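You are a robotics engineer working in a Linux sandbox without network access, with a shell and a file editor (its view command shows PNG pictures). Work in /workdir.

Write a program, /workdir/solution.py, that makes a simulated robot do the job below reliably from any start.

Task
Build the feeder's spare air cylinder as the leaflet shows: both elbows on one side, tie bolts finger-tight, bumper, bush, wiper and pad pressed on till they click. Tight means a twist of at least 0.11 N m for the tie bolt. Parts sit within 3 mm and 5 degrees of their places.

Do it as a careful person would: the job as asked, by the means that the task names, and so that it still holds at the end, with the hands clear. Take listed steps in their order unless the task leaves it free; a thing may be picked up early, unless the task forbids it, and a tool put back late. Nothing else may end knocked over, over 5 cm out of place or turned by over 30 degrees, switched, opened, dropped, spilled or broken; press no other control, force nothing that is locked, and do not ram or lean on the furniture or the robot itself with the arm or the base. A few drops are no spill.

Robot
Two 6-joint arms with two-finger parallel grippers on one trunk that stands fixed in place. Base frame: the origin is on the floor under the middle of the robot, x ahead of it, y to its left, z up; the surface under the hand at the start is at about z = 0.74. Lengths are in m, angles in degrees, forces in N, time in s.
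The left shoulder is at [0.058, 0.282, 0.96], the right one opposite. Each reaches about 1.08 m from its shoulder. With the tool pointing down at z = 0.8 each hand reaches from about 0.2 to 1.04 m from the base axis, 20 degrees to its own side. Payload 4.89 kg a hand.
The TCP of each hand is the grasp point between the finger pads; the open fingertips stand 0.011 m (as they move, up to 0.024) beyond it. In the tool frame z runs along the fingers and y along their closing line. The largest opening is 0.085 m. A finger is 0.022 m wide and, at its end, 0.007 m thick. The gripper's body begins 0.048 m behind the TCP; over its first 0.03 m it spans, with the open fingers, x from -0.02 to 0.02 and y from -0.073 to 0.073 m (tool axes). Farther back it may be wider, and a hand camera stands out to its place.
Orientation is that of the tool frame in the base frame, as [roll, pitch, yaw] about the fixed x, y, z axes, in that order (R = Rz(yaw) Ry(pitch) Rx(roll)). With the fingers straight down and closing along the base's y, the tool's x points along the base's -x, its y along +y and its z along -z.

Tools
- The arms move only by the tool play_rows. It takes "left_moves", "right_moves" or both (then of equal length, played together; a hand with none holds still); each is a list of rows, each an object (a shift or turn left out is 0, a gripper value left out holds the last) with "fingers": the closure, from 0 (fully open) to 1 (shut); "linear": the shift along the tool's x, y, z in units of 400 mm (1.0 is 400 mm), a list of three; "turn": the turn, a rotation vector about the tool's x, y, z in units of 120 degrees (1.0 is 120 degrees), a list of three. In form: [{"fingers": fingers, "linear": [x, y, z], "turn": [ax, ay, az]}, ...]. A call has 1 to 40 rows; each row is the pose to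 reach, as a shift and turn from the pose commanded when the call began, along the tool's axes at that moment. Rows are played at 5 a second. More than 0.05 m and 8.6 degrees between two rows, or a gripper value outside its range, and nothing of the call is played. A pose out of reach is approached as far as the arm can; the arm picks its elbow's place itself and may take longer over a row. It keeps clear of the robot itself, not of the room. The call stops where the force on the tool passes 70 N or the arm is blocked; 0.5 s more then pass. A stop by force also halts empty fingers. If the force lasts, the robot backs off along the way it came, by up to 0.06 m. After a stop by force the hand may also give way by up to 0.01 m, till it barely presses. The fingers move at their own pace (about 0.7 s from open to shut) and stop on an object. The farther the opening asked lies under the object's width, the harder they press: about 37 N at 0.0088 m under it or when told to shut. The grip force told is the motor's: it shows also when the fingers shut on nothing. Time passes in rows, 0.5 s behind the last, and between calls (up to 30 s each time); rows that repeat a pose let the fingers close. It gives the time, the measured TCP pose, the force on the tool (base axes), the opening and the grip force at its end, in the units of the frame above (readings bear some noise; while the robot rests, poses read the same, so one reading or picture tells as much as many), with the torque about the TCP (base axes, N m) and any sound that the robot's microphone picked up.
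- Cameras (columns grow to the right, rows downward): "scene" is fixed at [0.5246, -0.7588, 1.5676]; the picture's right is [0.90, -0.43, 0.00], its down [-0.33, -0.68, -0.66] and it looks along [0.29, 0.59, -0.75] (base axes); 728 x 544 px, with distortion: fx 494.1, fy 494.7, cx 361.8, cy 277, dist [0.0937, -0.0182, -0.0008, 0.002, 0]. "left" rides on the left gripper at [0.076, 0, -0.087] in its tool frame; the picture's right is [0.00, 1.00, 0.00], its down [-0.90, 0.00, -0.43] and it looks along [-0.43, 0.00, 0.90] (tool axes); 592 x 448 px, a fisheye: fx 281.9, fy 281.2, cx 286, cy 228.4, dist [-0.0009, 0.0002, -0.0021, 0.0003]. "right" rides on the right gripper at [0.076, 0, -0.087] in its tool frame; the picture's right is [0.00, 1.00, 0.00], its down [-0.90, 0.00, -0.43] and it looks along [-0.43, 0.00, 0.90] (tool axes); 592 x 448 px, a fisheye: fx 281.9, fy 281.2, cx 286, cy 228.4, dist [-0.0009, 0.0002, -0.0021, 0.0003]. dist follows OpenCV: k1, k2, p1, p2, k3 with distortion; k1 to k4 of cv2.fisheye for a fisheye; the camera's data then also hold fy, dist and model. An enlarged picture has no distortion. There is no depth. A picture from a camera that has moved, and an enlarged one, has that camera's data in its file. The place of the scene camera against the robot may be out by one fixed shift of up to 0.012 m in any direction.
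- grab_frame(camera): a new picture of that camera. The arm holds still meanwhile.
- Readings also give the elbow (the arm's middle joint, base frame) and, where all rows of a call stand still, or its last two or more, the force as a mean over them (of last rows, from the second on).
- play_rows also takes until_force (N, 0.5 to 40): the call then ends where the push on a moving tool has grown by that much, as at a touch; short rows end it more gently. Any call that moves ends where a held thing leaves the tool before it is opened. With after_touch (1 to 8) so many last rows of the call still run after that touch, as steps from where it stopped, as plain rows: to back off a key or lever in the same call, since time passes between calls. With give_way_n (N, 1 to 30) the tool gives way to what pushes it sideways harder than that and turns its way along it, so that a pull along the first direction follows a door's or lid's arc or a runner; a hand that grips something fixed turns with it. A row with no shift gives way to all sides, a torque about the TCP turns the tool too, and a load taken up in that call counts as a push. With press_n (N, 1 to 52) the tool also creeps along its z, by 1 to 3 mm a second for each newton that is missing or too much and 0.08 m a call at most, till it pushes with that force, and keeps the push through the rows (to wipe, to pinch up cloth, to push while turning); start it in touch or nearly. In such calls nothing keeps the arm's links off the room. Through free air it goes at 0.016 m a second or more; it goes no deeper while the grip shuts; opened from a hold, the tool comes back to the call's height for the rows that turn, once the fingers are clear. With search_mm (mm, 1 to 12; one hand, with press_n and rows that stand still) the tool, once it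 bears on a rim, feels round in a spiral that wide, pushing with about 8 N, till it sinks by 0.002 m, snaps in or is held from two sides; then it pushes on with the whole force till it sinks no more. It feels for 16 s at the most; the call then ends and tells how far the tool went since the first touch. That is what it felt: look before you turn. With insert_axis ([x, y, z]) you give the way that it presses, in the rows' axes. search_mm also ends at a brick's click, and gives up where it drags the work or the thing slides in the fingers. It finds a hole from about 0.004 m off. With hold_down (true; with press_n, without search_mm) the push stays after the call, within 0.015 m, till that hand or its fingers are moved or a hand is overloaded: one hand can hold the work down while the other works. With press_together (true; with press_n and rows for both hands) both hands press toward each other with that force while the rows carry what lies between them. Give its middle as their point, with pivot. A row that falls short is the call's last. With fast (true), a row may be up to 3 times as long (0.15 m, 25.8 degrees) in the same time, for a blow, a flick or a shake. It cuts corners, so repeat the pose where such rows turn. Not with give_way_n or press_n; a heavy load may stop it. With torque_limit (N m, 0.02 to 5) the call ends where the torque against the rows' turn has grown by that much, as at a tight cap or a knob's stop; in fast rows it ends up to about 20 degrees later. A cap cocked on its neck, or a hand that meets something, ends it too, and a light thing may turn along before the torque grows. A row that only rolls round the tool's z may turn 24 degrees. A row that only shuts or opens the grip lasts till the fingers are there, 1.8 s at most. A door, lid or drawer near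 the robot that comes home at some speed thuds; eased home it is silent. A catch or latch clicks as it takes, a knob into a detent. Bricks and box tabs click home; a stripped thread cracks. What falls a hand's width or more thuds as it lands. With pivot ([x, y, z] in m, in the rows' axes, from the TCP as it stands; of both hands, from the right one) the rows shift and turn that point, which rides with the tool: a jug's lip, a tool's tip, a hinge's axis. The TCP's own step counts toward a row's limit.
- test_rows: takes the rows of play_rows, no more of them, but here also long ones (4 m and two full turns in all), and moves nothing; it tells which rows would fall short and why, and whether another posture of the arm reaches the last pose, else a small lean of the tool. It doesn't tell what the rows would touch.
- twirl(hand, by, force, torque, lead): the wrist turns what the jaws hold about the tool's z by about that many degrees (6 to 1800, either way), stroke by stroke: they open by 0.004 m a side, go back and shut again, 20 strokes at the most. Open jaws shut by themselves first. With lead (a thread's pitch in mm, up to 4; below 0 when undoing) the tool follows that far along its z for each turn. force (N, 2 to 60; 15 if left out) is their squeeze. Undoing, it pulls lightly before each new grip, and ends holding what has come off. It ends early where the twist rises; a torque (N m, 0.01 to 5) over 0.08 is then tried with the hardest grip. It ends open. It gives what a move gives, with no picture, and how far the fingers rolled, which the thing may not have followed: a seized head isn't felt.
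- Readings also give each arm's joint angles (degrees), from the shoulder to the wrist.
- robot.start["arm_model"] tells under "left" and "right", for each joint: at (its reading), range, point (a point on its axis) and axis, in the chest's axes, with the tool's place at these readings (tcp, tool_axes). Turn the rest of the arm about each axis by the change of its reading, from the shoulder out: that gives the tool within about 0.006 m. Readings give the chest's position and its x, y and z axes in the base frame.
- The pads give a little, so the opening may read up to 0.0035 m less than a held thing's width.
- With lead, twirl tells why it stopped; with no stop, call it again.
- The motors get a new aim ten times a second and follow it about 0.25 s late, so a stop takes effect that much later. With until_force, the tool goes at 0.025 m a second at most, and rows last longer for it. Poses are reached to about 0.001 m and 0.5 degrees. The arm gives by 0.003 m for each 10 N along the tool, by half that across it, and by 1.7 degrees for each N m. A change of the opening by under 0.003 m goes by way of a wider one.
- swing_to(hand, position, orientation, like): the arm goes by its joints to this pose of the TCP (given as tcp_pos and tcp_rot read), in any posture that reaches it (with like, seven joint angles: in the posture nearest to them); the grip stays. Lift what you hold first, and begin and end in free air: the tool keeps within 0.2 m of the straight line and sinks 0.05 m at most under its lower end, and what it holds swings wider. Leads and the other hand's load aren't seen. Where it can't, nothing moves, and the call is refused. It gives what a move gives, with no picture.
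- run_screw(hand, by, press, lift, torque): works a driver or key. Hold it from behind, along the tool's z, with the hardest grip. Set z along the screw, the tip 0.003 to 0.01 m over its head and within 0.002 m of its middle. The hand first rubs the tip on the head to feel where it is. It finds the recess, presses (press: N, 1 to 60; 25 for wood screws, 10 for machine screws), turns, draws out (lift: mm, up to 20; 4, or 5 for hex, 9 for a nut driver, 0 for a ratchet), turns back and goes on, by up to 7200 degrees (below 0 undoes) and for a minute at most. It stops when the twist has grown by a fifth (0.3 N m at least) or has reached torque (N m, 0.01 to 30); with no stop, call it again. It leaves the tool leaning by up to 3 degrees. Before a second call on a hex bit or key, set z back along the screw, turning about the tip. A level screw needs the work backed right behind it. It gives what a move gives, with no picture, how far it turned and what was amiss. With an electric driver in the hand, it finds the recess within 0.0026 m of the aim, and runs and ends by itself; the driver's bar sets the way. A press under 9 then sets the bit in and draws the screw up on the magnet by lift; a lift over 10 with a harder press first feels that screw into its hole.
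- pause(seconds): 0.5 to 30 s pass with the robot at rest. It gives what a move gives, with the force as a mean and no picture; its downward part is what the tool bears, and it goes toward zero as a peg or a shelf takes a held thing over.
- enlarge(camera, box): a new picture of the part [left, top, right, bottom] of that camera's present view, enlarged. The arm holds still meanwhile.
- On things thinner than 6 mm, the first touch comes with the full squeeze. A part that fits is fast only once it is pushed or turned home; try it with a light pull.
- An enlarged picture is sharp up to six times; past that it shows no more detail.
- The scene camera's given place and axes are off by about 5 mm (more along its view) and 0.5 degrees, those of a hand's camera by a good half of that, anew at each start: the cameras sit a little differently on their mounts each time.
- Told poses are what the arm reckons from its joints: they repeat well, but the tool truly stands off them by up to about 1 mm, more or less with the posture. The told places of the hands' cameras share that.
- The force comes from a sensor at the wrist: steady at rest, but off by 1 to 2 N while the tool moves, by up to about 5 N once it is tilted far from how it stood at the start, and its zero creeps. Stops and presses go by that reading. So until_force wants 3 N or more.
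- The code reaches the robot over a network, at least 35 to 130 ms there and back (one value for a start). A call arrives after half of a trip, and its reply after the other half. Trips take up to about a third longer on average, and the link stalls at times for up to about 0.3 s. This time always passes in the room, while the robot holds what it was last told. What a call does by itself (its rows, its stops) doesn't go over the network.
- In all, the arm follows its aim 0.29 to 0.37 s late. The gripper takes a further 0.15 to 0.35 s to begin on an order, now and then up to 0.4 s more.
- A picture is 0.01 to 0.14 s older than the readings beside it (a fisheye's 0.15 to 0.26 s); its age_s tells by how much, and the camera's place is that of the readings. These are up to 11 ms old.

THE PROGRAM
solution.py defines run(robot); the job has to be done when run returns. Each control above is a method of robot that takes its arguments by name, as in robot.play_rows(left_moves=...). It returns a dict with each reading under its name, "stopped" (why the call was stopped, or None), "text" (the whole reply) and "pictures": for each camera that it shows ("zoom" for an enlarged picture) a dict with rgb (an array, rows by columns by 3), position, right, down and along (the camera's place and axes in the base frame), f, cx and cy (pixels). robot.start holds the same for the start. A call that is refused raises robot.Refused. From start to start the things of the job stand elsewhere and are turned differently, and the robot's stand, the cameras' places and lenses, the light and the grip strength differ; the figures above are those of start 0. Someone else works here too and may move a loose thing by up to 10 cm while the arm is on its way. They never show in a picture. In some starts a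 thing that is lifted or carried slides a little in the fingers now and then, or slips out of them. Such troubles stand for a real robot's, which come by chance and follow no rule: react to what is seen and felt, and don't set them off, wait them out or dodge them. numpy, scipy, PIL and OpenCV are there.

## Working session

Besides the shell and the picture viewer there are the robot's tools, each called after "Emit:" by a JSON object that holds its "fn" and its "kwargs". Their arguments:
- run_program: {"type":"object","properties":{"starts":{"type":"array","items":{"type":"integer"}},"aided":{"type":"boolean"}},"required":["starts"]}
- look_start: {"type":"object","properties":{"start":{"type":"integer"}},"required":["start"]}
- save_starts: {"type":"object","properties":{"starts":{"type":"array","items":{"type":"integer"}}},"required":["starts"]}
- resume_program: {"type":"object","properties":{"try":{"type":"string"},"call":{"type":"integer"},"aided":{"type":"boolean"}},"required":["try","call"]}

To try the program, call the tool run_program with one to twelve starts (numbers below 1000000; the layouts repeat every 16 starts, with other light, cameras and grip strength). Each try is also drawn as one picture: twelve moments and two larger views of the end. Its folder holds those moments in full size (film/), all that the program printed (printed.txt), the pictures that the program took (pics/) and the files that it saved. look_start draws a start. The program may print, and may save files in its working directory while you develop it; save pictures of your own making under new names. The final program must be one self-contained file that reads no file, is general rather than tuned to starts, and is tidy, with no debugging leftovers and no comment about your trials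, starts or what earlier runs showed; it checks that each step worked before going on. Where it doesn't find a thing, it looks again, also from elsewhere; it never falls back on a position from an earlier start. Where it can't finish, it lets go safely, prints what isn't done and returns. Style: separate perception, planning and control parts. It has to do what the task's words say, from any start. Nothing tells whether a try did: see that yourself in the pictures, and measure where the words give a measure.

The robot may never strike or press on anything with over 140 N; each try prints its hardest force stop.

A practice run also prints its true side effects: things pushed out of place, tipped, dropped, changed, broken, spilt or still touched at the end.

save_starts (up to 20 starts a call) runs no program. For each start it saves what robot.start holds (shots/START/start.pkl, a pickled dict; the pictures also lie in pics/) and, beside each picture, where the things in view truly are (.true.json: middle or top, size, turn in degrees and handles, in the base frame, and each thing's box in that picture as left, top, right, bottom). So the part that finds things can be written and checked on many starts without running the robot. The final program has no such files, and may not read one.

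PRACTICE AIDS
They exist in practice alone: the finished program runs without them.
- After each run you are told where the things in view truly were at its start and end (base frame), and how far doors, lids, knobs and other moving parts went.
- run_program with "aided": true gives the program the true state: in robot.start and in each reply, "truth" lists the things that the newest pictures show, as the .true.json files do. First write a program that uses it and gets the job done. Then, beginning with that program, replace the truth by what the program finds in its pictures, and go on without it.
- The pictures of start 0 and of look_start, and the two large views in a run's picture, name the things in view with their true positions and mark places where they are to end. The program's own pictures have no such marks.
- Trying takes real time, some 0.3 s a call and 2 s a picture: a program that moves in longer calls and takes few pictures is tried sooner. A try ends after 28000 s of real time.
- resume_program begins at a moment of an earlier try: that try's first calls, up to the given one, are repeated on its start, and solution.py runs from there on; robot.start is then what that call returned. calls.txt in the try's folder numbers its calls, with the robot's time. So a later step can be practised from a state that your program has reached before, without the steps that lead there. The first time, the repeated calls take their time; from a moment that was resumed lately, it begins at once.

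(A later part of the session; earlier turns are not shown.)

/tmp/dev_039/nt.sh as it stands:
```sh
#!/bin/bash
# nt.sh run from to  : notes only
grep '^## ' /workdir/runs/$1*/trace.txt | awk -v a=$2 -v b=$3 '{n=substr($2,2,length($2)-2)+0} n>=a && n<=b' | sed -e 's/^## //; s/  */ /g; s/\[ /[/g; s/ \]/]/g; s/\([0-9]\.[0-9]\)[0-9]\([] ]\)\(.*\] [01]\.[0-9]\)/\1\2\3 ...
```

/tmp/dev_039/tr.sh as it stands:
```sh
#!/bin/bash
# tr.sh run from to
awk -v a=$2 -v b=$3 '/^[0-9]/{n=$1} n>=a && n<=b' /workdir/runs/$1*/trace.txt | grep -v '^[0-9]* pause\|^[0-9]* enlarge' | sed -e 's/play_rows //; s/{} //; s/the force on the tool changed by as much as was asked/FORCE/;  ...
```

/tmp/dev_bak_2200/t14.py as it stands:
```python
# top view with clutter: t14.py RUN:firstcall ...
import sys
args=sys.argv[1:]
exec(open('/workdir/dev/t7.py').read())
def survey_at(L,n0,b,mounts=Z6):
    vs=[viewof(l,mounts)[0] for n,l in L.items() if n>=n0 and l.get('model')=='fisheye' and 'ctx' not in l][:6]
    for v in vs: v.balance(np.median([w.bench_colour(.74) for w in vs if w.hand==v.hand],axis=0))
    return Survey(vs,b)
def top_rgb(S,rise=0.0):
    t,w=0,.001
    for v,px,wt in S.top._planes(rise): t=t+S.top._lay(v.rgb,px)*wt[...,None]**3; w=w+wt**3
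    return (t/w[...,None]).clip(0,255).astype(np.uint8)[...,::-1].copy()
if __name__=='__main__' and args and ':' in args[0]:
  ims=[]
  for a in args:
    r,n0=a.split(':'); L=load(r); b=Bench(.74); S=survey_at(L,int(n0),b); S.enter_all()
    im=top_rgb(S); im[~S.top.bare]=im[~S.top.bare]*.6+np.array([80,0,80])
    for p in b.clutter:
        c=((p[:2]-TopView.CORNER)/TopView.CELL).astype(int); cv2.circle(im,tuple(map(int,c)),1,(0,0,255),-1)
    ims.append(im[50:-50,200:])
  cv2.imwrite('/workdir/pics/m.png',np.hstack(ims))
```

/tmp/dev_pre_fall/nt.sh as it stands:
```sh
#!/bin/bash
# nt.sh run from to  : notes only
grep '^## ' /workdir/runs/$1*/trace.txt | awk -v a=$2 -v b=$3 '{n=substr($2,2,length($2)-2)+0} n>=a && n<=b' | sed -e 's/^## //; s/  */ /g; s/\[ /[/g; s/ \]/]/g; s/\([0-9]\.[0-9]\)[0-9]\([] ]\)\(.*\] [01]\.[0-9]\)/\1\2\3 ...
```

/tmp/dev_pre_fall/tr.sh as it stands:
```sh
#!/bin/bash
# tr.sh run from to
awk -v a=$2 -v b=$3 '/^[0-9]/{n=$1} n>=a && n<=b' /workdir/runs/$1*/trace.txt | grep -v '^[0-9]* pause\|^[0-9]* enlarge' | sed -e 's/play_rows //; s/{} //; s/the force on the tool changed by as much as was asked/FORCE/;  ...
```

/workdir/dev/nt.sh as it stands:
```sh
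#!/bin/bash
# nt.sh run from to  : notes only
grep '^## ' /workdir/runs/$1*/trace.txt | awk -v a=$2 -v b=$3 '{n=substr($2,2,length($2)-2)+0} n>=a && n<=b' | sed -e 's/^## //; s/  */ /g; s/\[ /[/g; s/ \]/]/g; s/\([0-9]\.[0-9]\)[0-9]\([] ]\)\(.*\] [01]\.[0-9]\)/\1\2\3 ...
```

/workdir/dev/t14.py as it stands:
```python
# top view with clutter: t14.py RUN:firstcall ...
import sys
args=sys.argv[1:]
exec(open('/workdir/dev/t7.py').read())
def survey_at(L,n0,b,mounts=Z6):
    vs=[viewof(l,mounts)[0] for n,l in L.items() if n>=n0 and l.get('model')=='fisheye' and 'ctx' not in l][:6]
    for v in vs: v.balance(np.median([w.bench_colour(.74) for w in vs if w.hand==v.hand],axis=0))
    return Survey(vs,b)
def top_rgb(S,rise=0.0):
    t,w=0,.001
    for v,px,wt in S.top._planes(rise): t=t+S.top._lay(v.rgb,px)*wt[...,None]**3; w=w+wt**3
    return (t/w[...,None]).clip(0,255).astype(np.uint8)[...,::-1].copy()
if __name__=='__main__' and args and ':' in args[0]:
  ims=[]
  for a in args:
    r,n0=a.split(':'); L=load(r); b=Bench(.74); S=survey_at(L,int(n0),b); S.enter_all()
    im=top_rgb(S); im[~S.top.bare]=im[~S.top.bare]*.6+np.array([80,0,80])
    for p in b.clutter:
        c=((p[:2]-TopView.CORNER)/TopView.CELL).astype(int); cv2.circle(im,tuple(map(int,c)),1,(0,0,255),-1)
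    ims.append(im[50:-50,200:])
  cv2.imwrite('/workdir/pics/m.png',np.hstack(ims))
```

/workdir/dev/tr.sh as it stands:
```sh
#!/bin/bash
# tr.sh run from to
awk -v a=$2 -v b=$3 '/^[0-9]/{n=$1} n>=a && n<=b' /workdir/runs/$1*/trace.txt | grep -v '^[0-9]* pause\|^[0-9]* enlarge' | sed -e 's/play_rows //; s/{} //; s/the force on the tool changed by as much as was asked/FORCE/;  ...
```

Emit:
{"fn": "run_program", "kwargs": {"starts": [100,101,102,103,104,105,106,107,108,109,110,111]}}

```text
start 100: the program ran to its end; ended at 1972 s after 1040 calls; force stops 0; side effects: none; picture: runs/045_start100/film.png
truly, at the start (base frame, m): green seal middle [0.737, 0.332, 0.76], turned -100.0 degrees; black cushion middle [0.77, -0.151, 0.746], turned -62.0 degrees; piston rod middle [0.98, 0.271, 0.833], turned -13.0 degrees; brown sensing ring middle [0.722, 0.253, 0.762], turned -100.0 degrees; white stop tube middle [0.831, 0.381, 0.751], turned 145.0 degrees; barrel middle [0.866, 0.078, 0.795], turned 29.0 degrees; front cap middle [0.784, -0.528, 0.761], turned -105.0 degrees; orange bumper middle [0.71, 0.184, 0.762], turned -100.0 degrees; flanged bush middle [0.743, -0.216, 0.754], turned 159.0 degrees; blue wiper middle [0.699, 0.125, 0.762], turned -100.0 degrees; red pusher pad middle [0.766, -0.289, 0.751], turned -35.0 degrees; tie bolt middle [0.894, -0.119, 0.831], turned -64.0 degrees; tie bolt middle [0.914, -0.159, 0.831], turned -64.0 degrees; tie bolt middle [0.933, -0.2, 0.831], turned -64.0 degrees; tie bolt middle [0.953, -0.24, 0.831], turned -64.0 degrees; peg board middle [0.719, 0.233, 0.751], turned -100.0 degrees
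truly, at the end (base frame, m): green seal middle [0.774, -0.04, 0.782], turned -170.0 degrees; piston rod middle [0.775, -0.04, 0.883], turned -43.0 degrees; barrel middle [0.775, -0.04, 0.84], turned 29.0 degrees; front cap middle [0.76, -0.039, 0.91], turned -90.0 degrees; flanged bush middle [0.774, -0.039, 0.926], turned 159.0 degrees; blue wiper middle [0.774, -0.039, 0.944], turned -86.0 degrees; red pusher pad middle [0.775, -0.04, 0.978], turned -21.0 degrees; tie bolt middle [0.799, -0.016, 0.86], turned 166.0 degrees; tie bolt middle [0.751, -0.064, 0.86], turned -26.0 degrees; tie bolt middle [0.799, -0.064, 0.86], turned 4.0 degrees; tie bolt middle [0.751, -0.016, 0.86], turned -142.0 degrees
[1039] The cylinder is built.
[1040] calls 1040 real 2349 cpu 62

start 101: the program ran to its end; ended at 1833 s after 981 calls; force stops 0; side effects: none; picture: runs/045_start101/film.png
truly, at the start (base frame, m): green seal middle [0.63, 0.415, 0.76], turned -85.0 degrees; black cushion middle [0.839, -0.037, 0.746], turned 171.0 degrees; piston rod middle [0.493, 0.094, 0.833], turned 82.0 degrees; brown sensing ring middle [0.637, 0.335, 0.762], turned -85.0 degrees; white stop tube middle [0.746, 0.403, 0.751], turned 120.0 degrees; barrel middle [0.541, -0.016, 0.795], turned -130.0 degrees; front cap middle [0.427, -0.135, 0.761], turned -50.0 degrees; orange bumper middle [0.643, 0.265, 0.762], turned -85.0 degrees; flanged bush middle [0.73, -0.265, 0.754], turned -34.0 degrees; blue wiper middle [0.648, 0.206, 0.762], turned -85.0 degrees; red pusher pad middle [0.873, -0.19, 0.751], turned 8.0 degrees; tie bolt middle [0.769, -0.023, 0.831], turned -105.0 degrees; tie bolt middle [0.757, -0.066, 0.831], turned -105.0 degrees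; tie bolt middle [0.746, -0.11, 0.831], turned -105.0 degrees; tie bolt middle [0.735, -0.153, 0.831], turned -105.0 degrees; peg board middle [0.639, 0.315, 0.751], turned -85.0 degrees
truly, at the end (base frame, m): green seal middle [0.675, 0.06, 0.782], turned 10.0 degrees; piston rod middle [0.675, 0.06, 0.883], turned 96.0 degrees; barrel middle [0.675, 0.06, 0.84], turned -144.0 degrees; front cap middle [0.66, 0.061, 0.91], turned -90.0 degrees; flanged bush middle [0.674, 0.061, 0.926], turned -31.0 degrees; blue wiper middle [0.674, 0.061, 0.944], turned -69.0 degrees; red pusher pad middle [0.675, 0.06, 0.978], turned 38.0 degrees; tie bolt middle [0.699, 0.084, 0.86], turned -62.0 degrees; tie bolt middle [0.651, 0.036, 0.86], turned -118.0 degrees; tie bolt middle [0.699, 0.036, 0.86], turned 138.0 degrees; tie bolt middle [0.651, 0.084, 0.86], turned 172.0 degrees
[980] The cylinder is built.
[981] calls 981 real 2205 cpu 83

start 102: the program ran to its end; ended at 1904 s after 1038 calls; force stops 0; side effects: none; picture: runs/045_start102/film.png
truly, at the start (base frame, m): green seal middle [0.559, 0.214, 0.76], turned -113.0 degrees; black cushion middle [0.756, -0.041, 0.746], turned -68.0 degrees; piston rod middle [0.887, 0.29, 0.833], turned 62.0 degrees; brown sensing ring middle [0.528, 0.141, 0.762], turned -113.0 degrees; white stop tube middle [0.804, 0.387, 0.751], turned -26.0 degrees; barrel middle [0.79, 0.089, 0.795], turned -12.0 degrees; front cap middle [0.595, -0.221, 0.761], turned -117.0 degrees; orange bumper middle [0.5, 0.076, 0.762], turned -113.0 degrees; flanged bush middle [0.674, -0.476, 0.754], turned 62.0 degrees; blue wiper middle [0.476, 0.021, 0.762], turned -113.0 degrees; red pusher pad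 middle [0.628, -0.387, 0.751], turned 101.0 degrees; tie bolt middle [0.839, -0.061, 0.831], turned -87.0 degrees; tie bolt middle [0.841, -0.106, 0.831], turned -87.0 degrees; tie bolt middle [0.844, -0.151, 0.831], turned -87.0 degrees; tie bolt middle [0.846, -0.196, 0.831], turned -87.0 degrees; peg board middle [0.52, 0.122, 0.751], turned -113.0 degrees
truly, at the end (base frame, m): green seal middle [0.674, -0.04, 0.782], turned 14.0 degrees; piston rod middle [0.675, -0.04, 0.883], turned 31.0 degrees; barrel middle [0.675, -0.04, 0.84], turned -12.0 degrees; front cap middle [0.66, -0.039, 0.91], turned -90.0 degrees; flanged bush middle [0.674, -0.039, 0.926], turned 77.0 degrees; blue wiper middle [0.674, -0.039, 0.944], turned -85.0 degrees; red pusher pad middle [0.675, -0.04, 0.978], turned 132.0 degrees; tie bolt middle [0.699, -0.016, 0.86], turned -84.0 degrees; tie bolt middle [0.651, -0.064, 0.86], turned -68.0 degrees; tie bolt middle [0.699, -0.064, 0.86], turned -169.0 degrees; tie bolt middle [0.651, -0.016, 0.86], turned -148.0 degrees; peg board middle [0.52, 0.121, 0.751], turned -114.0 degrees
[1037] The cylinder is built.
[1038] calls 1038 real 2357 cpu 79

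start 103: the program ran to its end; ended at 1876 s after 1025 calls; force stops 0; side effects: none; picture: runs/045_start103/film.png
truly, at the start (base frame, m): green seal middle [0.723, 0.275, 0.76], turned -94.0 degrees; black cushion middle [0.708, -0.131, 0.746], turned -85.0 degrees; piston rod middle [0.997, -0.078, 0.833], turned -32.0 degrees; brown sensing ring middle [0.718, 0.195, 0.762], turned -94.0 degrees; white stop tube middle [0.954, 0.09, 0.751], turned -104.0 degrees; barrel middle [0.859, -0.446, 0.795], turned 176.0 degrees; front cap middle [0.813, -0.325, 0.761], turned -103.0 degrees; orange bumper middle [0.713, 0.126, 0.762], turned -94.0 degrees; flanged bush middle [0.996, -0.201, 0.754], turned -95.0 degrees; blue wiper middle [0.709, 0.066, 0.762], turned -94.0 degrees; red pusher pad middle [0.751, -0.227, 0.751], turned -62.0 degrees; tie bolt middle [0.936, -0.179, 0.831], turned -96.0 degrees; tie bolt middle [0.931, -0.224, 0.831], turned -96.0 degrees; tie bolt middle [0.927, -0.269, 0.831], turned -96.0 degrees; tie bolt middle [0.922, -0.314, 0.831], turned -96.0 degrees; peg board middle [0.717, 0.175, 0.751], turned -94.0 degrees
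truly, at the end (base frame, m): green seal middle [0.825, -0.04, 0.782], turned 160.0 degrees; piston rod middle [0.825, -0.04, 0.883], turned -31.0 degrees; barrel middle [0.824, -0.04, 0.84], turned -153.0 degrees; front cap middle [0.81, -0.039, 0.91], turned -90.0 degrees; flanged bush middle [0.824, -0.039, 0.926], turned -92.0 degrees; blue wiper middle [0.824, -0.039, 0.944], turned -79.0 degrees; red pusher pad middle [0.825, -0.04, 0.978], turned -48.0 degrees; tie bolt middle [0.849, -0.016, 0.86], turned -84.0 degrees; tie bolt middle [0.801, -0.064, 0.86], turned -46.0 degrees; tie bolt middle [0.849, -0.064, 0.86], turned -15.0 degrees; tie bolt middle [0.801, -0.016, 0.86], turned -133.0 degrees
[305] Trying again: the tie bolt 3 left the fingers.
[1024] The cylinder is built.
[1025] calls 1025 real 2297 cpu 84

start 104: the program ran to its end; ended at 2116 s after 1091 calls; force stops 0; side effects: none; picture: runs/045_start104/film.png
truly, at the start (base frame, m): green seal middle [0.66, 0.383, 0.76], turned -116.0 degrees; black cushion middle [0.778, -0.077, 0.746], turned 18.0 degrees; piston rod middle [0.79, 0.098, 0.833], turned -86.0 degrees; brown sensing ring middle [0.624, 0.312, 0.762], turned -116.0 degrees; white stop tube middle [0.862, 0.055, 0.751], turned 1.0 degrees; barrel middle [0.735, -0.412, 0.795], turned -39.0 degrees; front cap middle [0.451, -0.339, 0.761], turned 155.0 degrees; orange bumper middle [0.593, 0.249, 0.762], turned -116.0 degrees; flanged bush middle [0.631, -0.184, 0.754], turned -138.0 degrees; blue wiper middle [0.567, 0.195, 0.762], turned -116.0 degrees; red pusher pad middle [0.454, -0.12, 0.751], turned 116.0 degrees; tie bolt middle [0.827, -0.16, 0.831], turned -84.0 degrees; tie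 bolt middle [0.832, -0.204, 0.831], turned -84.0 degrees; tie bolt middle [0.837, -0.249, 0.831], turned -84.0 degrees; tie bolt middle [0.841, -0.294, 0.831], turned -84.0 degrees; peg board middle [0.616, 0.294, 0.751], turned -116.0 degrees
truly, at the end (base frame, m): green seal middle [0.674, 0.01, 0.782], turned -52.0 degrees; piston rod middle [0.675, 0.01, 0.883], turned -98.0 degrees; barrel middle [0.675, 0.01, 0.84], turned -9.0 degrees; front cap middle [0.66, 0.011, 0.91], turned -90.0 degrees; flanged bush middle [0.674, 0.01, 0.926], turned -150.0 degrees; blue wiper middle [0.674, 0.01, 0.944], turned -92.0 degrees; red pusher pad middle [0.675, 0.01, 0.978], turned 131.0 degrees; tie bolt middle [0.699, 0.034, 0.86], turned -90.0 degrees; tie bolt middle [0.651, -0.014, 0.86], turned -58.0 degrees; tie bolt middle [0.651, 0.034, 0.86], turned 115.0 degrees; tie bolt middle [0.699, -0.014, 0.86], turned -159.0 degrees; peg board middle [0.617, 0.294, 0.751], turned -117.0 degrees
[307] Trying again: the tie bolt 3 left the fingers.
[1090] The cylinder is built.
[1091] calls 1091 real 2480 cpu 105

start 105: the program ran to its end; ended at 1985 s after 1015 calls; force stops 0; side effects: none; picture: runs/045_start105/film.png
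truly, at the start (base frame, m): green seal middle [0.775, 0.343, 0.76], turned -90.0 degrees; black cushion middle [0.68, 0.298, 0.746], turned -22.0 degrees; piston rod middle [0.87, 0.147, 0.833], turned -161.0 degrees; brown sensing ring middle [0.774, 0.263, 0.762], turned -90.0 degrees; white stop tube middle [0.865, 0.388, 0.751], turned 165.0 degrees; barrel middle [0.805, -0.133, 0.795], turned 82.0 degrees; front cap middle [0.563, -0.242, 0.761], turned -25.0 degrees; orange bumper middle [0.774, 0.193, 0.762], turned -90.0 degrees; flanged bush middle [0.984, -0.301, 0.754], turned 120.0 degrees; blue wiper middle [0.774, 0.133, 0.762], turned -90.0 degrees; red pusher pad middle [0.929, -0.047, 0.751], turned 11.0 degrees; tie bolt middle [0.776, -0.212, 0.831], turned -70.0 degrees; tie bolt middle [0.791, -0.254, 0.831], turned -70.0 degrees; tie bolt middle [0.807, -0.296, 0.831], turned -70.0 degrees; tie bolt middle [0.822, -0.339, 0.831], turned -70.0 degrees; peg board middle [0.774, 0.243, 0.751], turned -90.0 degrees
truly, at the end (base frame, m): green seal middle [0.775, 0.01, 0.782], turned 8.0 degrees; piston rod middle [0.775, 0.01, 0.883], turned -161.0 degrees; barrel middle [0.775, 0.01, 0.84], turned 142.0 degrees; front cap middle [0.76, 0.011, 0.91], turned -90.0 degrees; flanged bush middle [0.774, 0.011, 0.926], turned 120.0 degrees; blue wiper middle [0.774, 0.011, 0.944], turned -46.0 degrees; red pusher pad middle [0.775, 0.01, 0.978], turned 7.0 degrees; tie bolt middle [0.799, 0.034, 0.86], turned -171.0 degrees; tie bolt middle [0.751, -0.014, 0.86], turned -44.0 degrees; tie bolt middle [0.799, -0.014, 0.86], turned 8.0 degrees; tie bolt middle [0.751, 0.034, 0.86], turned -126.0 degrees
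[1014] The cylinder is built.
[1015] calls 1015 real 2377 cpu 71

start 106: the program ran to its end; ended at 1942 s after 1008 calls; force stops 0; side effects: none; picture: runs/045_start106/film.png
truly, at the start (base frame, m): green seal middle [0.587, 0.269, 0.76], turned -83.0 degrees; black cushion middle [0.62, -0.121, 0.746], turned -127.0 degrees; piston rod middle [0.672, 0.429, 0.833], turned -103.0 degrees; brown sensing ring middle [0.597, 0.189, 0.762], turned -83.0 degrees; white stop tube middle [0.854, 0.02, 0.751], turned 25.0 degrees; barrel middle [0.751, -0.274, 0.795], turned 109.0 degrees; front cap middle [0.52, -0.369, 0.761], turned -12.0 degrees; orange bumper middle [0.606, 0.12, 0.762], turned -83.0 degrees; flanged bush middle [0.987, -0.206, 0.754], turned 6.0 degrees; blue wiper middle [0.613, 0.06, 0.762], turned -83.0 degrees; red pusher pad middle [0.877, -0.302, 0.751], turned -102.0 degrees; tie bolt middle [0.842, -0.069, 0.831], turned -117.0 degrees; tie bolt middle [0.822, -0.11, 0.831], turned -117.0 degrees; tie bolt middle [0.802, -0.15, 0.831], turned -117.0 degrees; tie bolt middle [0.782, -0.19, 0.831], turned -117.0 degrees; peg board middle [0.6, 0.169, 0.751], turned -83.0 degrees
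truly, at the end (base frame, m): green seal middle [0.725, -0.04, 0.782], turned -71.0 degrees; piston rod middle [0.725, -0.04, 0.883], turned -161.0 degrees; barrel middle [0.725, -0.039, 0.84], turned 124.0 degrees; front cap middle [0.71, -0.04, 0.91], turned -90.0 degrees; flanged bush middle [0.724, -0.04, 0.926], turned -9.0 degrees; blue wiper middle [0.724, -0.04, 0.944], turned -67.0 degrees; red pusher pad middle [0.725, -0.04, 0.978], turned -87.0 degrees; tie bolt middle [0.749, -0.016, 0.86], turned -130.0 degrees; tie bolt middle [0.701, -0.064, 0.86], turned -113.0 degrees; tie bolt middle [0.749, -0.064, 0.86], turned 145.0 degrees; tie bolt middle [0.701, -0.016, 0.86], turned 176.0 degrees; peg board middle [0.6, 0.17, 0.751], turned -83.0 degrees
[1007] The cylinder is built.
[1008] calls 1008 real 2247 cpu 63

start 107: the program ran to its end; ended at 1863 s after 978 calls; force stops 0; side effects: none; picture: runs/045_start107/film.png
truly, at the start (base frame, m): green seal middle [0.635, 0.371, 0.76], turned -94.0 degrees; black cushion middle [0.488, -0.026, 0.746], turned -112.0 degrees; piston rod middle [0.748, -0.037, 0.833], turned -94.0 degrees; brown sensing ring middle [0.629, 0.291, 0.762], turned -94.0 degrees; white stop tube middle [0.513, 0.293, 0.751], turned -148.0 degrees; barrel middle [0.505, -0.117, 0.795], turned -73.0 degrees; front cap middle [0.689, -0.415, 0.761], turned 16.0 degrees; orange bumper middle [0.623, 0.221, 0.762], turned -94.0 degrees; flanged bush middle [0.603, -0.228, 0.754], turned 31.0 degrees; blue wiper middle [0.619, 0.161, 0.762], turned -94.0 degrees; red pusher pad middle [0.45, -0.281, 0.751], turned 6.0 degrees; tie bolt middle [0.712, -0.192, 0.831], turned -56.0 degrees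; tie bolt middle [0.737, -0.23, 0.831], turned -56.0 degrees; tie bolt middle [0.762, -0.267, 0.831], turned -56.0 degrees; tie bolt middle [0.787, -0.304, 0.831], turned -56.0 degrees; bolt holder middle [0.747, -0.248, 0.765], turned -56.0 degrees
truly, at the end (base frame, m): green seal middle [0.625, -0.04, 0.782], turned -168.0 degrees; piston rod middle [0.625, -0.04, 0.883], turned -79.0 degrees; barrel middle [0.625, -0.04, 0.84], turned -73.0 degrees; front cap middle [0.61, -0.039, 0.91], turned -90.0 degrees; flanged bush middle [0.624, -0.039, 0.926], turned 30.0 degrees; blue wiper middle [0.624, -0.039, 0.944], turned -80.0 degrees; red pusher pad middle [0.625, -0.04, 0.978], turned 36.0 degrees; tie bolt middle [0.649, -0.016, 0.86], turned -26.0 degrees; tie bolt middle [0.601, -0.064, 0.86], turned -16.0 degrees; tie bolt middle [0.649, -0.064, 0.86], turned -102.0 degrees; tie bolt middle [0.601, -0.016, 0.86], turned -128.0 degrees; peg board middle [0.627, 0.271, 0.751], turned -94.0 degrees
[977] The cylinder is built.
[978] calls 978 real 2202 cpu 73

start 108: the program ran to its end; ended at 2293 s after 1159 calls; force stops 0; side effects: none; picture: runs/045_start108/film.png
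truly, at the start (base frame, m): green seal middle [0.703, 0.335, 0.76], turned -112.0 degrees; black cushion middle [0.886, -0.071, 0.746], turned 105.0 degrees; piston rod middle [0.945, 0.064, 0.833], turned -7.0 degrees; brown sensing ring middle [0.673, 0.261, 0.762], turned -112.0 degrees; white stop tube middle [0.809, 0.313, 0.751], turned 29.0 degrees; barrel middle [0.72, -0.171, 0.795], turned -73.0 degrees; front cap middle [0.748, -0.3, 0.761], turned 5.0 degrees; orange bumper middle [0.647, 0.196, 0.762], turned -112.0 degrees; flanged bush middle [0.675, -0.444, 0.754], turned -126.0 degrees; blue wiper middle [0.625, 0.14, 0.762], turned -112.0 degrees; red pusher pad middle [0.823, -0.46, 0.751], turned 102.0 degrees; tie bolt middle [0.908, -0.217, 0.831], turned -83.0 degrees; tie bolt middle [0.914, -0.262, 0.831], turned -83.0 degrees; tie bolt middle [0.919, -0.306, 0.831], turned -83.0 degrees; tie bolt middle [0.925, -0.351, 0.831], turned -83.0 degrees; peg board middle [0.666, 0.243, 0.751], turned -112.0 degrees
truly, at the end (base frame, m): green seal middle [0.775, -0.04, 0.782], turned 161.0 degrees; piston rod middle [0.775, -0.039, 0.883], turned -22.0 degrees; barrel middle [0.775, -0.04, 0.84], turned -73.0 degrees; front cap middle [0.76, -0.039, 0.91], turned -90.0 degrees; flanged bush middle [0.774, -0.04, 0.926], turned -114.0 degrees; blue wiper middle [0.774, -0.04, 0.944], turned -84.0 degrees; red pusher pad middle [0.775, -0.039, 0.978], turned 52.0 degrees; tie bolt middle [0.799, -0.016, 0.86], turned -53.0 degrees; tie bolt middle [0.751, -0.064, 0.86], turned -36.0 degrees; tie bolt middle [0.799, -0.064, 0.86], turned 10.0 degrees; tie bolt middle [0.751, -0.016, 0.86], turned -147.0 degrees
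[1045] Trying again: the red pusher pad left the fingers.
[1095] Trying again: the red pusher pad left the fingers.
[1158] The cylinder is built.
[1159] calls 1159 real 2618 cpu 154

start 109: the program ran to its end; ended at 2022 s after 1018 calls; force stops 0; side effects: none; picture: runs/045_start109/film.png
truly, at the start (base frame, m): green seal middle [0.622, 0.469, 0.76], turned -91.0 degrees; black cushion middle [0.822, -0.156, 0.746], turned 60.0 degrees; piston rod middle [0.785, 0.446, 0.833], turned 75.0 degrees; brown sensing ring middle [0.621, 0.389, 0.762], turned -91.0 degrees; white stop tube middle [0.483, 0.349, 0.751], turned -27.0 degrees; barrel middle [0.565, -0.08, 0.795], turned -78.0 degrees; front cap middle [0.598, -0.305, 0.761], turned -53.0 degrees; orange bumper middle [0.62, 0.319, 0.762], turned -91.0 degrees; flanged bush middle [0.59, -0.191, 0.754], turned 0.0 degrees; blue wiper middle [0.619, 0.259, 0.762], turned -91.0 degrees; red pusher pad middle [0.796, -0.306, 0.751], turned 4.0 degrees; tie bolt middle [0.724, -0.078, 0.831], turned -85.0 degrees; tie bolt middle [0.728, -0.123, 0.831], turned -85.0 degrees; tie bolt middle [0.731, -0.168, 0.831], turned -85.0 degrees; tie bolt middle [0.735, -0.213, 0.831], turned -85.0 degrees; peg board middle [0.621, 0.369, 0.751], turned -91.0 degrees
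truly, at the end (base frame, m): green seal middle [0.625, 0.06, 0.782], turned -6.0 degrees; piston rod middle [0.625, 0.06, 0.883], turned 44.0 degrees; barrel middle [0.625, 0.061, 0.84], turned -79.0 degrees; front cap middle [0.61, 0.061, 0.91], turned -90.0 degrees; flanged bush middle [0.625, 0.06, 0.926], turned -15.0 degrees; blue wiper middle [0.625, 0.06, 0.944], turned -91.0 degrees; red pusher pad middle [0.625, 0.06, 0.978], turned 79.0 degrees; tie bolt middle [0.649, 0.084, 0.86], turned -134.0 degrees; tie bolt middle [0.601, 0.036, 0.86], turned -71.0 degrees; tie bolt middle [0.649, 0.036, 0.86], turned -175.0 degrees; tie bolt middle [0.601, 0.084, 0.86], turned -152.0 degrees; peg board middle [0.621, 0.369, 0.751], turned -91.0 degrees
[148] Trying again: the brown sensing ring left the fingers.
[1017] The cylinder is built.
[1018] calls 1018 real 2317 cpu 97

start 110: the program ran to its end; ended at 1943 s after 999 calls; force stops 0; side effects: none; picture: runs/045_start110/film.png
truly, at the start (base frame, m): green seal middle [0.674, 0.326, 0.76], turned -103.0 degrees; black cushion middle [0.762, 0.519, 0.746], turned -76.0 degrees; piston rod middle [0.89, 0.184, 0.833], turned 137.0 degrees; brown sensing ring middle [0.655, 0.248, 0.762], turned -103.0 degrees; white stop tube middle [0.897, 0.4, 0.751], turned -126.0 degrees; barrel middle [0.893, 0.01, 0.795], turned -32.0 degrees; front cap middle [0.546, 0.0, 0.761], turned -150.0 degrees; orange bumper middle [0.639, 0.18, 0.762], turned -103.0 degrees; flanged bush middle [0.723, -0.109, 0.754], turned -128.0 degrees; blue wiper middle [0.625, 0.121, 0.762], turned -103.0 degrees; red pusher pad middle [0.972, -0.248, 0.751], turned 101.0 degrees; tie bolt middle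 [0.83, -0.122, 0.831], turned -76.0 degrees; tie bolt middle [0.841, -0.166, 0.831], turned -76.0 degrees; tie bolt middle [0.851, -0.209, 0.831], turned -76.0 degrees; tie bolt middle [0.862, -0.253, 0.831], turned -76.0 degrees; peg board middle [0.651, 0.228, 0.751], turned -103.0 degrees
truly, at the end (base frame, m): green seal middle [0.774, 0.06, 0.782], turned -147.0 degrees; piston rod middle [0.775, 0.06, 0.883], turned 123.0 degrees; barrel middle [0.775, 0.061, 0.84], turned 29.0 degrees; front cap middle [0.76, 0.061, 0.91], turned -90.0 degrees; flanged bush middle [0.775, 0.061, 0.926], turned -98.0 degrees; blue wiper middle [0.775, 0.061, 0.944], turned -89.0 degrees; red pusher pad middle [0.775, 0.06, 0.978], turned 131.0 degrees; tie bolt middle [0.799, 0.084, 0.86], turned 177.0 degrees; tie bolt middle [0.751, 0.036, 0.86], turned -45.0 degrees; tie bolt middle [0.799, 0.036, 0.86], turned -12.0 degrees; tie bolt middle [0.751, 0.084, 0.86], turned -113.0 degrees
[183] Trying again: the white stop tube is not where it was.
[998] The cylinder is built.
[999] calls 999 real 2252 cpu 85

start 111: the program ran to its end; ended at 2845 s after 1428 calls; force stops 0; side effects: none; picture: runs/045_start111/film.png
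truly, at the start (base frame, m): green seal middle [0.668, 0.335, 0.76], turned -87.0 degrees; black cushion middle [0.847, 0.108, 0.746], turned 168.0 degrees; piston rod middle [1.047, 0.278, 0.833], turned -124.0 degrees; brown sensing ring middle [0.673, 0.255, 0.762], turned -87.0 degrees; white stop tube middle [0.88, 0.284, 0.751], turned 173.0 degrees; barrel middle [0.943, -0.058, 0.795], turned -40.0 degrees; front cap middle [0.718, -0.022, 0.761], turned -160.0 degrees; orange bumper middle [0.677, 0.185, 0.762], turned -87.0 degrees; flanged bush middle [0.98, -0.244, 0.754], turned -163.0 degrees; blue wiper middle [0.68, 0.125, 0.762], turned -87.0 degrees; red pusher pad middle [0.991, -0.359, 0.751], turned 110.0 degrees; tie bolt middle [0.901, -0.161, 0.831], turned -92.0 degrees; tie bolt middle [0.9, -0.206, 0.831], turned -92.0 degrees; tie bolt middle [0.899, -0.251, 0.831], turned -92.0 degrees; tie bolt middle [0.897, -0.296, 0.831], turned -92.0 degrees; bolt holder middle [0.898, -0.227, 0.765], turned -92.0 degrees
truly, at the end (base frame, m): green seal middle [0.825, -0.04, 0.782], turned -103.0 degrees; piston rod middle [0.825, -0.04, 0.883], turned -141.0 degrees; barrel middle [0.825, -0.04, 0.84], turned 18.0 degrees; front cap middle [0.81, -0.039, 0.91], turned -90.0 degrees; flanged bush middle [0.824, -0.039, 0.926], turned -163.0 degrees; blue wiper middle [0.824, -0.039, 0.944], turned -72.0 degrees; red pusher pad middle [1.134, -0.409, 0.76], turned -149.0 degrees; tie bolt middle [0.849, -0.016, 0.86], turned 167.0 degrees; tie bolt middle [0.801, -0.064, 0.86], turned -44.0 degrees; tie bolt middle [0.849, -0.064, 0.86], turned -10.0 degrees; tie bolt middle [0.801, -0.016, 0.86], turned -126.0 degrees
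[235] Trying again: the front cap left the fingers.
[1213] Trying again: the red pusher pad left the fingers.
[1251] Trying again: there is no room to take the red pusher pad.
[1286] Trying again: there is no room to take the red pusher pad.
[1321] Trying again: there is no room to take the red pusher pad.
[1356] Trying again: there is no room to take the red pusher pad.
[1391] Trying again: there is no room to take the red pusher pad.
[1426] Trying again: there is no room to take the red pusher pad.
[1426] Stopped: the red pusher pad could not be fitted.
[1427] Not done: the red pusher pad is not fitted.
[1428] calls 1428 real 3335 cpu 304
```

View /workdir/runs/045_start111/film.png

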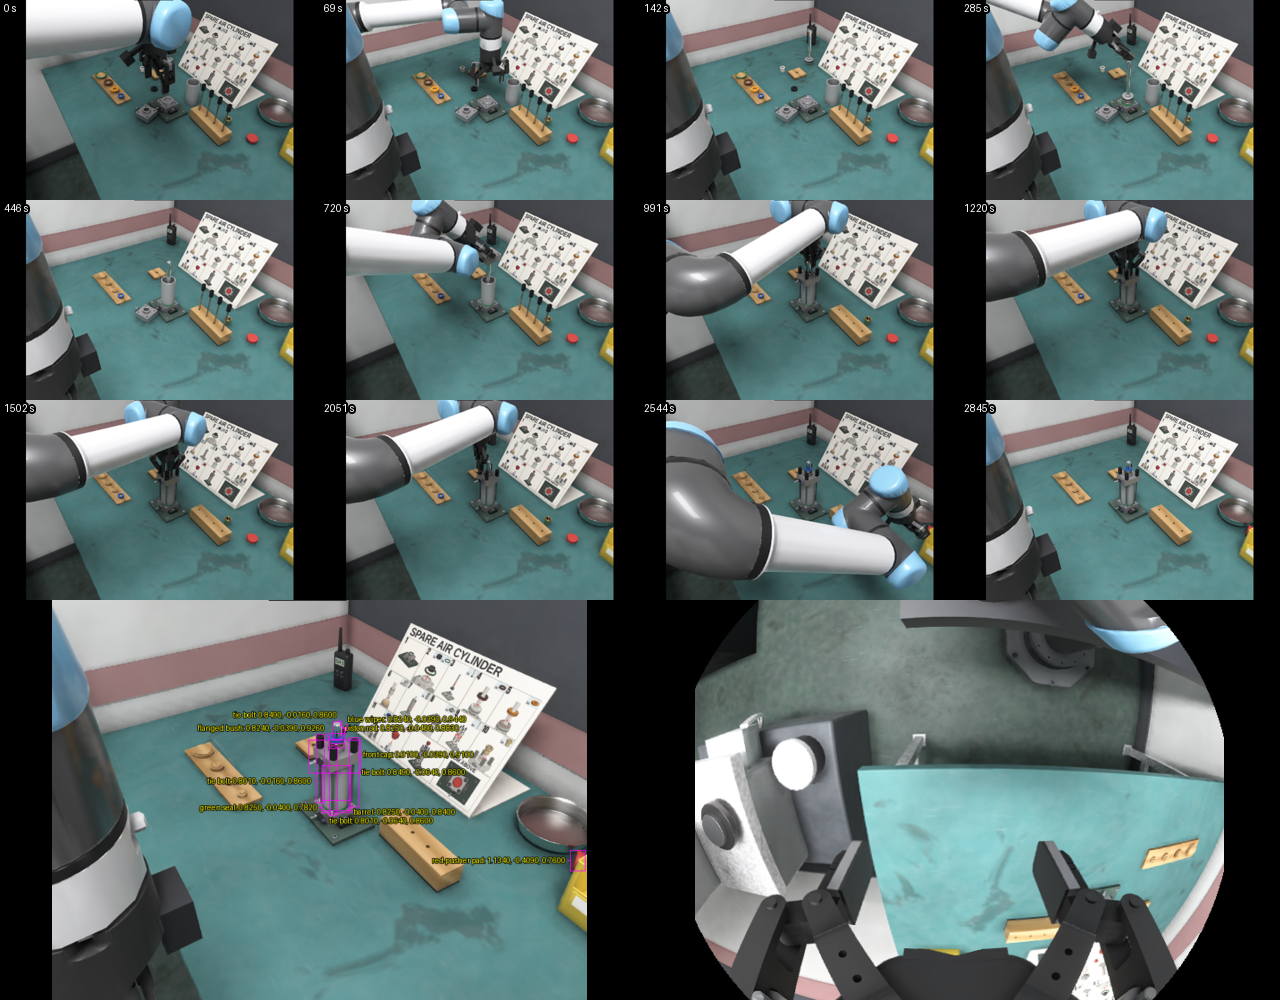

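```bash
cd /workdir; dev/tr.sh 045_start111 1200 1215 260 | sed -e 's/ t=[0-9.]*//; s/ T\[[^]]*\]//'; dev/nt.sh 045_start111 1215 1290 200; echo; dev/nt.sh 045_start111 225 420 170; echo; dev/nt.sh 045_start108 1030 1160 170
```

```text
1200 r n=1 [0.8244, -0.0399, 0.9561] [-180.0, 15.4, -179.9] F[1.8, -0.7, 0.3] o=0.0399 g=0.1 
1201 r n=5 [0.8244, -0.0401, 1.0339] [-180.0, 15.4, -179.9] F[2.2, -1.2, -0.2] o=0.0399 g=0.1 
1202 r n=13 [0.8813, -0.3609, 1.0897] [-180.0, 5.1, -179.7] F[1.3, -1.0, -0.5] o=0.0399 g=0.2 
1204 grab_frame {'camera': 'right'} taken
1205 r n=1 [0.8813, -0.361, 1.0897] [-180.0, 5.1, -179.6] F[1.7, -1.2, -0.7] o=0.054 g=0.1 
1206 r n=12 [0.9896, -0.3607, 0.8143] [-179.7, 14.8, -179.6] F[2.2, -0.9, 0.0] o=0.054 g=0.0 
## [1208]  seen red pusher pad r [ 0. 15. -0.] d=[0.76 1.78 0.19] r=[ 0.   -0.    0.01] 1.0
1209 r n=1 [0.9905, -0.3601, 0.7949] [-179.7, 14.8, -179.6] F[2.0, -1.2, -0.1] o=0.054 g=0.0 
1210 {'uf': 4.5} r n=6 [0.9902, -0.3599, 0.7732] [179.8, 15.1, 179.7] F[2.3, -0.8, 0.3] o=0.054 g=0.0 
1211 r n=1 [0.9902, -0.3598, 0.7733] [179.8, 15.1, 179.7] F[2.1, -0.3, 0.3] o=0.0399 g=19.2 
1212 {'uf': 12} r n=8 [0.9904, -0.3596, 0.8092] [179.8, 15.1, 179.7] F[1.9, -0.9, -0.4] o=0.0399 g=20.3 
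1213 r n=18 [0.8897, -0.1646, 1.0557] [179.9, 15.0, -171.0] F[2.6, -1.4, -1.1] o=0.0 g=15.1 heard: thud, thud | stopped in row 15: the held thing left the tool (sync)
## [1213] PRINT Trying again: the red pusher pad left the fingers.
1214 r n=1 [0.8892, -0.1641, 1.0581] [-180.0, 15.2, -171.0] F[2.1, -1.0, 0.2] o=0.0483 g=0.1 
1215 r n=20 [0.3594, -0.4793, 1.1001] [179.9, 0.4, -179.9] F[1.3, -1.2, 0.2] o=0.0483 g=0.0 
[1236] survey missing [] changed [('red pusher pad', [1.136, -0.413, 0.74])]
[1251] EXAMINE red pusher pad [1.136, -0.413, 0.751] mid=[1.134, -0.41, 0.76] lean=89 head=122
[1251] DETOUR red pusher pad mid=[1.134, -0.41, 0.76] lean=89 head=122 -> None
[1251] PRINT Trying again: there is no room to take the red pusher pad.
[1271] survey missing [] changed [('red pusher pad', [1.135, -0.408, 0.74])]
[1286] EXAMINE red pusher pad [1.135, -0.408, 0.751] mid=[1.134, -0.41, 0.759] lean=90 head=122
[1286] DETOUR red pusher pad mid=[1.134, -0.41, 0.759] lean=90 head=122 -> None
[1286] PRINT Trying again: there is no room to take the red pusher pad.

[230] seen front cap r [-70. 41. 0.] d=[-1.4 1.34 0.13] r=[-0. -0. -0.02] 0.84
[235] PRINT Trying again: the front cap left the fingers.
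[258] survey missing [] changed [('front cap', [0.721, -0.038, 0.74])]
[276] EXAMINE front cap [0.721, -0.038, 0.761] mid=[0.722, -0.036, 0.761] lean=0 head=-69
[280] seen front cap r [-69. 41. -0.] d=[-0.5 0.31 0.06] r=[-0. -0. -0.03] 0.87
[287] hand [1. 41. -0.] d=[-0.3 -0.2 -0.] r=[-0.0 0.09 0.] 0.76 0.81
[290] peck [0. 0.] d=[0.25 -0.08 7.13] r=[-0.01 -0.31 0.03] [1.6, -1.1, 6.8] 0
[294] peck [1.2 0.] d=[0.87 0.3 6.67] r=[-0.01 -0.51 -0.07] [2.3, -1.4, 8.5] 0
[298] peck [0.6 1.04] d=[0.91 0.18 7.05] r=[-0.01 -0.41 -0.17] [1.0, -1.5, 7.7] 0
[302] peck [-0.6 1.04] d=[-0.27 0.86 6.89] r=[-0.01 -0.61 -0.27] [4.7, -2.0, 6.9] 0
[306] peck [-1.2 0.] d=[-0.87 0.4 6.79] r=[-0.09 -0.11 0.16] [3.3, -1.8, 7.9] 0
[310] peck [-0.6 -1.04] d=[-0.41 -0.66 6.61] r=[0.22 -0.21 -0.08] [3.1, 0.4, 7.1] 0
[314] peck [0.6 -1.04] d=[0.31 -0.56 6.55] r=[0.06 -0.41 -0.11] [2.0, -0.6, 6.6] 0
[318] peck [2.4 0.] d=[1.91 0.07 6.75] r=[-0.01 -0.41 -0.17] [0.7, -0.4, 7.0] 0
[322] peck [1.94 1.41] d=[1.67 0.63 6.87] r=[0.06 -0.01 -0.11] [-0.2, -0.6, 6.9] 0
[326] peck [0.74 2.28] d=[1.03 1.43 6.79] r=[-0.24 -0.11 0.23] [0.7, -2.9, 8.0] 0
[330] peck [-0.74 2.28] d=[-0.25 2. 6.53] r=[-0.16 -0.31 -0.1] [2.5, -3.5, 6.7] 0
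[334] peck [-1.94 1.41] d=[-1.49 1.28 6.75] r=[0.14 -0.41 -0.14] [5.1, -2.1, 7.3] 0
[338] peck [-2.4 0.] d=[-1.51 0.7 6.41] r=[0.14 -0.21 -0.04] [3.5, -0.7, 7.8] 0
[342] peck [-1.94 -1.41] d=[-2.11 -1.36 6.31] r=[0.37 -0.21 -0.05] [3.7, 1.8, 6.8] 0
[346] peck [-0.74 -2.28] d=[-1.39 -1.44 6.45] r=[0.37 -0.41 0.05] [4.8, 1.9, 6.3] 0
[350] peck [0.74 -2.28] d=[0.13 -1.5 6.09] r=[0.22 -0.11 0.22] [1.3, 2.4, 6.8] 0
[354] peck [1.94 -1.41] d=[1.79 -1.46 6.31] r=[0.14 -0.21 0.16] [-0.5, 0.7, 7.3] 0
[357] hand [0. 41. 0.] d=[-1.6 0.03 -10.18] r=[-0.11 5.08 0.01] 0.77 0.82
[360] peck [0. 0.] d=[0.63 -0.14 -0.01] r=[-0.11 -0.42 0.03] [2.9, -0.4, 8.1] 0
[365] placed d=[-0.0 -0.43 -0.12] r=[-0.18 0.21 -0.04] 0.78 clicks 0
[373] seen tie bolt 1 l [-16. 44. 1.] d=[-0.2 0.36 -0.] r=[-0.29 -0.22 0.] 0.96
[382] hand [-90. 45. -0.] d=[0.2 0.56 0.1] r=[0.05 0.01 0.] 0.86 0.8
[382] hole [-1.14 1.83 -0.]
[384] peck [0. 0.] d=[0.21 0.18 132.2] r=[-0.08 0.01 0.07] [2.6, 0.4, 1.9] 0
[386] peck [0. 0.] d=[-0.27 0.06 -0.69] r=[-0.11 -0.08 0.07] [2.2, 0.7, 2.3] 0
[390] placed d=[-1.0 0.1 -2.08] r=[0.56 0.35 0.] 0.95 clicks 0
[398] seen tie bolt 2 r [-15. 14. 1.] d=[0.2 0.72 -0.] r=[0.05 0.02 -0.] 0.94
[407] hand [45. 15. -0.] d=[-1.4 0.62 -0.1] r=[0.13 0.03 -0.03] 0.89 0.82
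[407] hole [0.18 -0.66 -0.]
[409] peck [0. 0.] d=[-0.47 -0.08 131.83] r=[0.05 0.16 -0.02] [1.6, -0.7, 0.2] 0
[411] peck [0. 0.] d=[-0.84 -0.13 1.83] r=[0.14 0.13 0.] [1.6, -0.7, 1.2] 0
[415] placed d=[0.3 -0.52 -0.81] r=[-0.14 0.07 0.] 0.88 clicks 0

[1040] seen red pusher pad r [-15. -0. -0.] d=[1.4 1.71 0.42] r=[-0. 0. -0.01] 1.0
[1045] PRINT Trying again: the red pusher pad left the fingers.
[1068] survey missing [] changed [('red pusher pad', [0.811, -0.358, 0.74])]
[1086] EXAMINE red pusher pad [0.811, -0.358, 0.751] mid=[0.812, -0.357, 0.752] lean=0 head=-155
[1090] seen red pusher pad r [-5. 0. 0.] d=[-0.0 0. -0.21] r=[-0. -0. -0.01] 1.0
[1095] PRINT Trying again: the red pusher pad left the fingers.
[1100] placed d=[5.7 4.16 11.54] r=[2.53 -3.03 0.03] 0.0 clicks 0
[1103] placed d=[-5.6 1.77 4.76] r=[-0.44 -14.05 0.06] 0.0 clicks 0
[1123] survey missing [] changed [('red pusher pad', [0.783, -0.142, 0.74])]
[1141] EXAMINE red pusher pad [0.783, -0.142, 0.751] mid=[0.785, -0.14, 0.751] lean=0 head=-0
[1145] seen red pusher pad r [90. 0. -0.] d=[-0.4 0.21 0.1] r=[-0. -0. -0.01] 1.0
[1152] hand [15. -0. -0.] d=[0.1 -0.14 0.3] r=[-0.27 -0.02 -0.] 0.87 0.91
[1154] peck [0. 0.] d=[-0.08 0.33 3.91] r=[0.03 -0.22 0.02] [-0.7, -0.1, 1.3] 0
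[1158] PRINT The cylinder is built.
[1159] PRINT calls 1159 real 2618 cpu 154
```

```bash
cd /workdir; export OMP_NUM_THREADS=1; rm -f pics/m.png; grep -E '^12(3[6-9]|4[0-9]|5[01]) (enlarge|grab)' runs/045_start111/trace.txt | cut -c1-80; grep -E '^12(1[6-9]|2[0-9]|3[0-6]) (grab)' runs/045_start111/trace.txt | cut -c1-60; cat dev/show.py
```

```text
1236 grab_frame {'camera': 'right'} taken
1239 enlarge {'camera': 'right', 'box': [237, 178, 336, 276]} 5.86 times; it has
1242 enlarge {'camera': 'right', 'box': [387, 223, 486, 322]} 3.97 times; it has
1245 enlarge {'camera': 'right', 'box': [384, 226, 483, 324]} 4.01 times; it has
1248 enlarge {'camera': 'right', 'box': [88, 125, 187, 224]} 3.93 times; it has 
1251 enlarge {'camera': 'right', 'box': [72, 144, 171, 243]} 3.76 times; it has 
1219 grab_frame {'camera': 'left'} taken
1222 grab_frame {'camera': 'left'} taken
1225 grab_frame {'camera': 'left'} taken
1230 grab_frame {'camera': 'right'} taken
1233 grab_frame {'camera': 'right'} taken
1236 grab_frame {'camera': 'right'} taken
import sys,pickle,cv2,numpy as np
run=sys.argv[1]; w=int(sys.argv[2]); ns=[int(a) for a in sys.argv[3:]]
L=pickle.load(open(f'/workdir/runs/{run}/log.pkl','rb'))
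ims=[]
for l in L:
    if l['n'] in ns or (len(ns)==2 and ns[1]<0 and ns[0]<=l['n']<=-ns[1]):
        i=cv2.imdecode(l['jpg'],1)[...,::-1]; i=(255*(i/255.)**0.8).astype(np.uint8)
        if l['cam']!='scene': i=i[::-1,::-1]
        i=cv2.resize(i,(w,w),interpolation=cv2.INTER_AREA); cv2.putText(i,str(l['n']),(3,16),0,0.55,(0,255,255),1); ims.append(i)
cols=min(len(ims),max(1,1800//w))
while len(ims)%cols: ims.append(ims[0]*0)
cv2.imwrite('/workdir/pics/m.png',np.vstack([np.hstack(ims[i:i+cols]) for i in range(0,len(ims),cols)]))
```

```bash
cd /workdir; export OMP_NUM_THREADS=1; rm -f pics/m.png; python3 dev/show.py 045_start111 440 1233 1239 1242 1248; cp pics/m.png /tmp/a.png; rm -f pics/m.png; python3 dev/t14.py 045_start111:1216; python3 -c "
import cv2,numpy as np
a=cv2.imread('/tmp/a.png'); b=cv2.imread('/workdir/pics/m.png')[:300]; b=cv2.resize(b,(434,440)); cv2.imwrite('/workdir/pics/m2.png',np.vstack([a[:,:1320],np.hstack([a[:,1320:],b,np.zeros((440,446,3),np.uint8)])]))"
```

```text
(no output)
```

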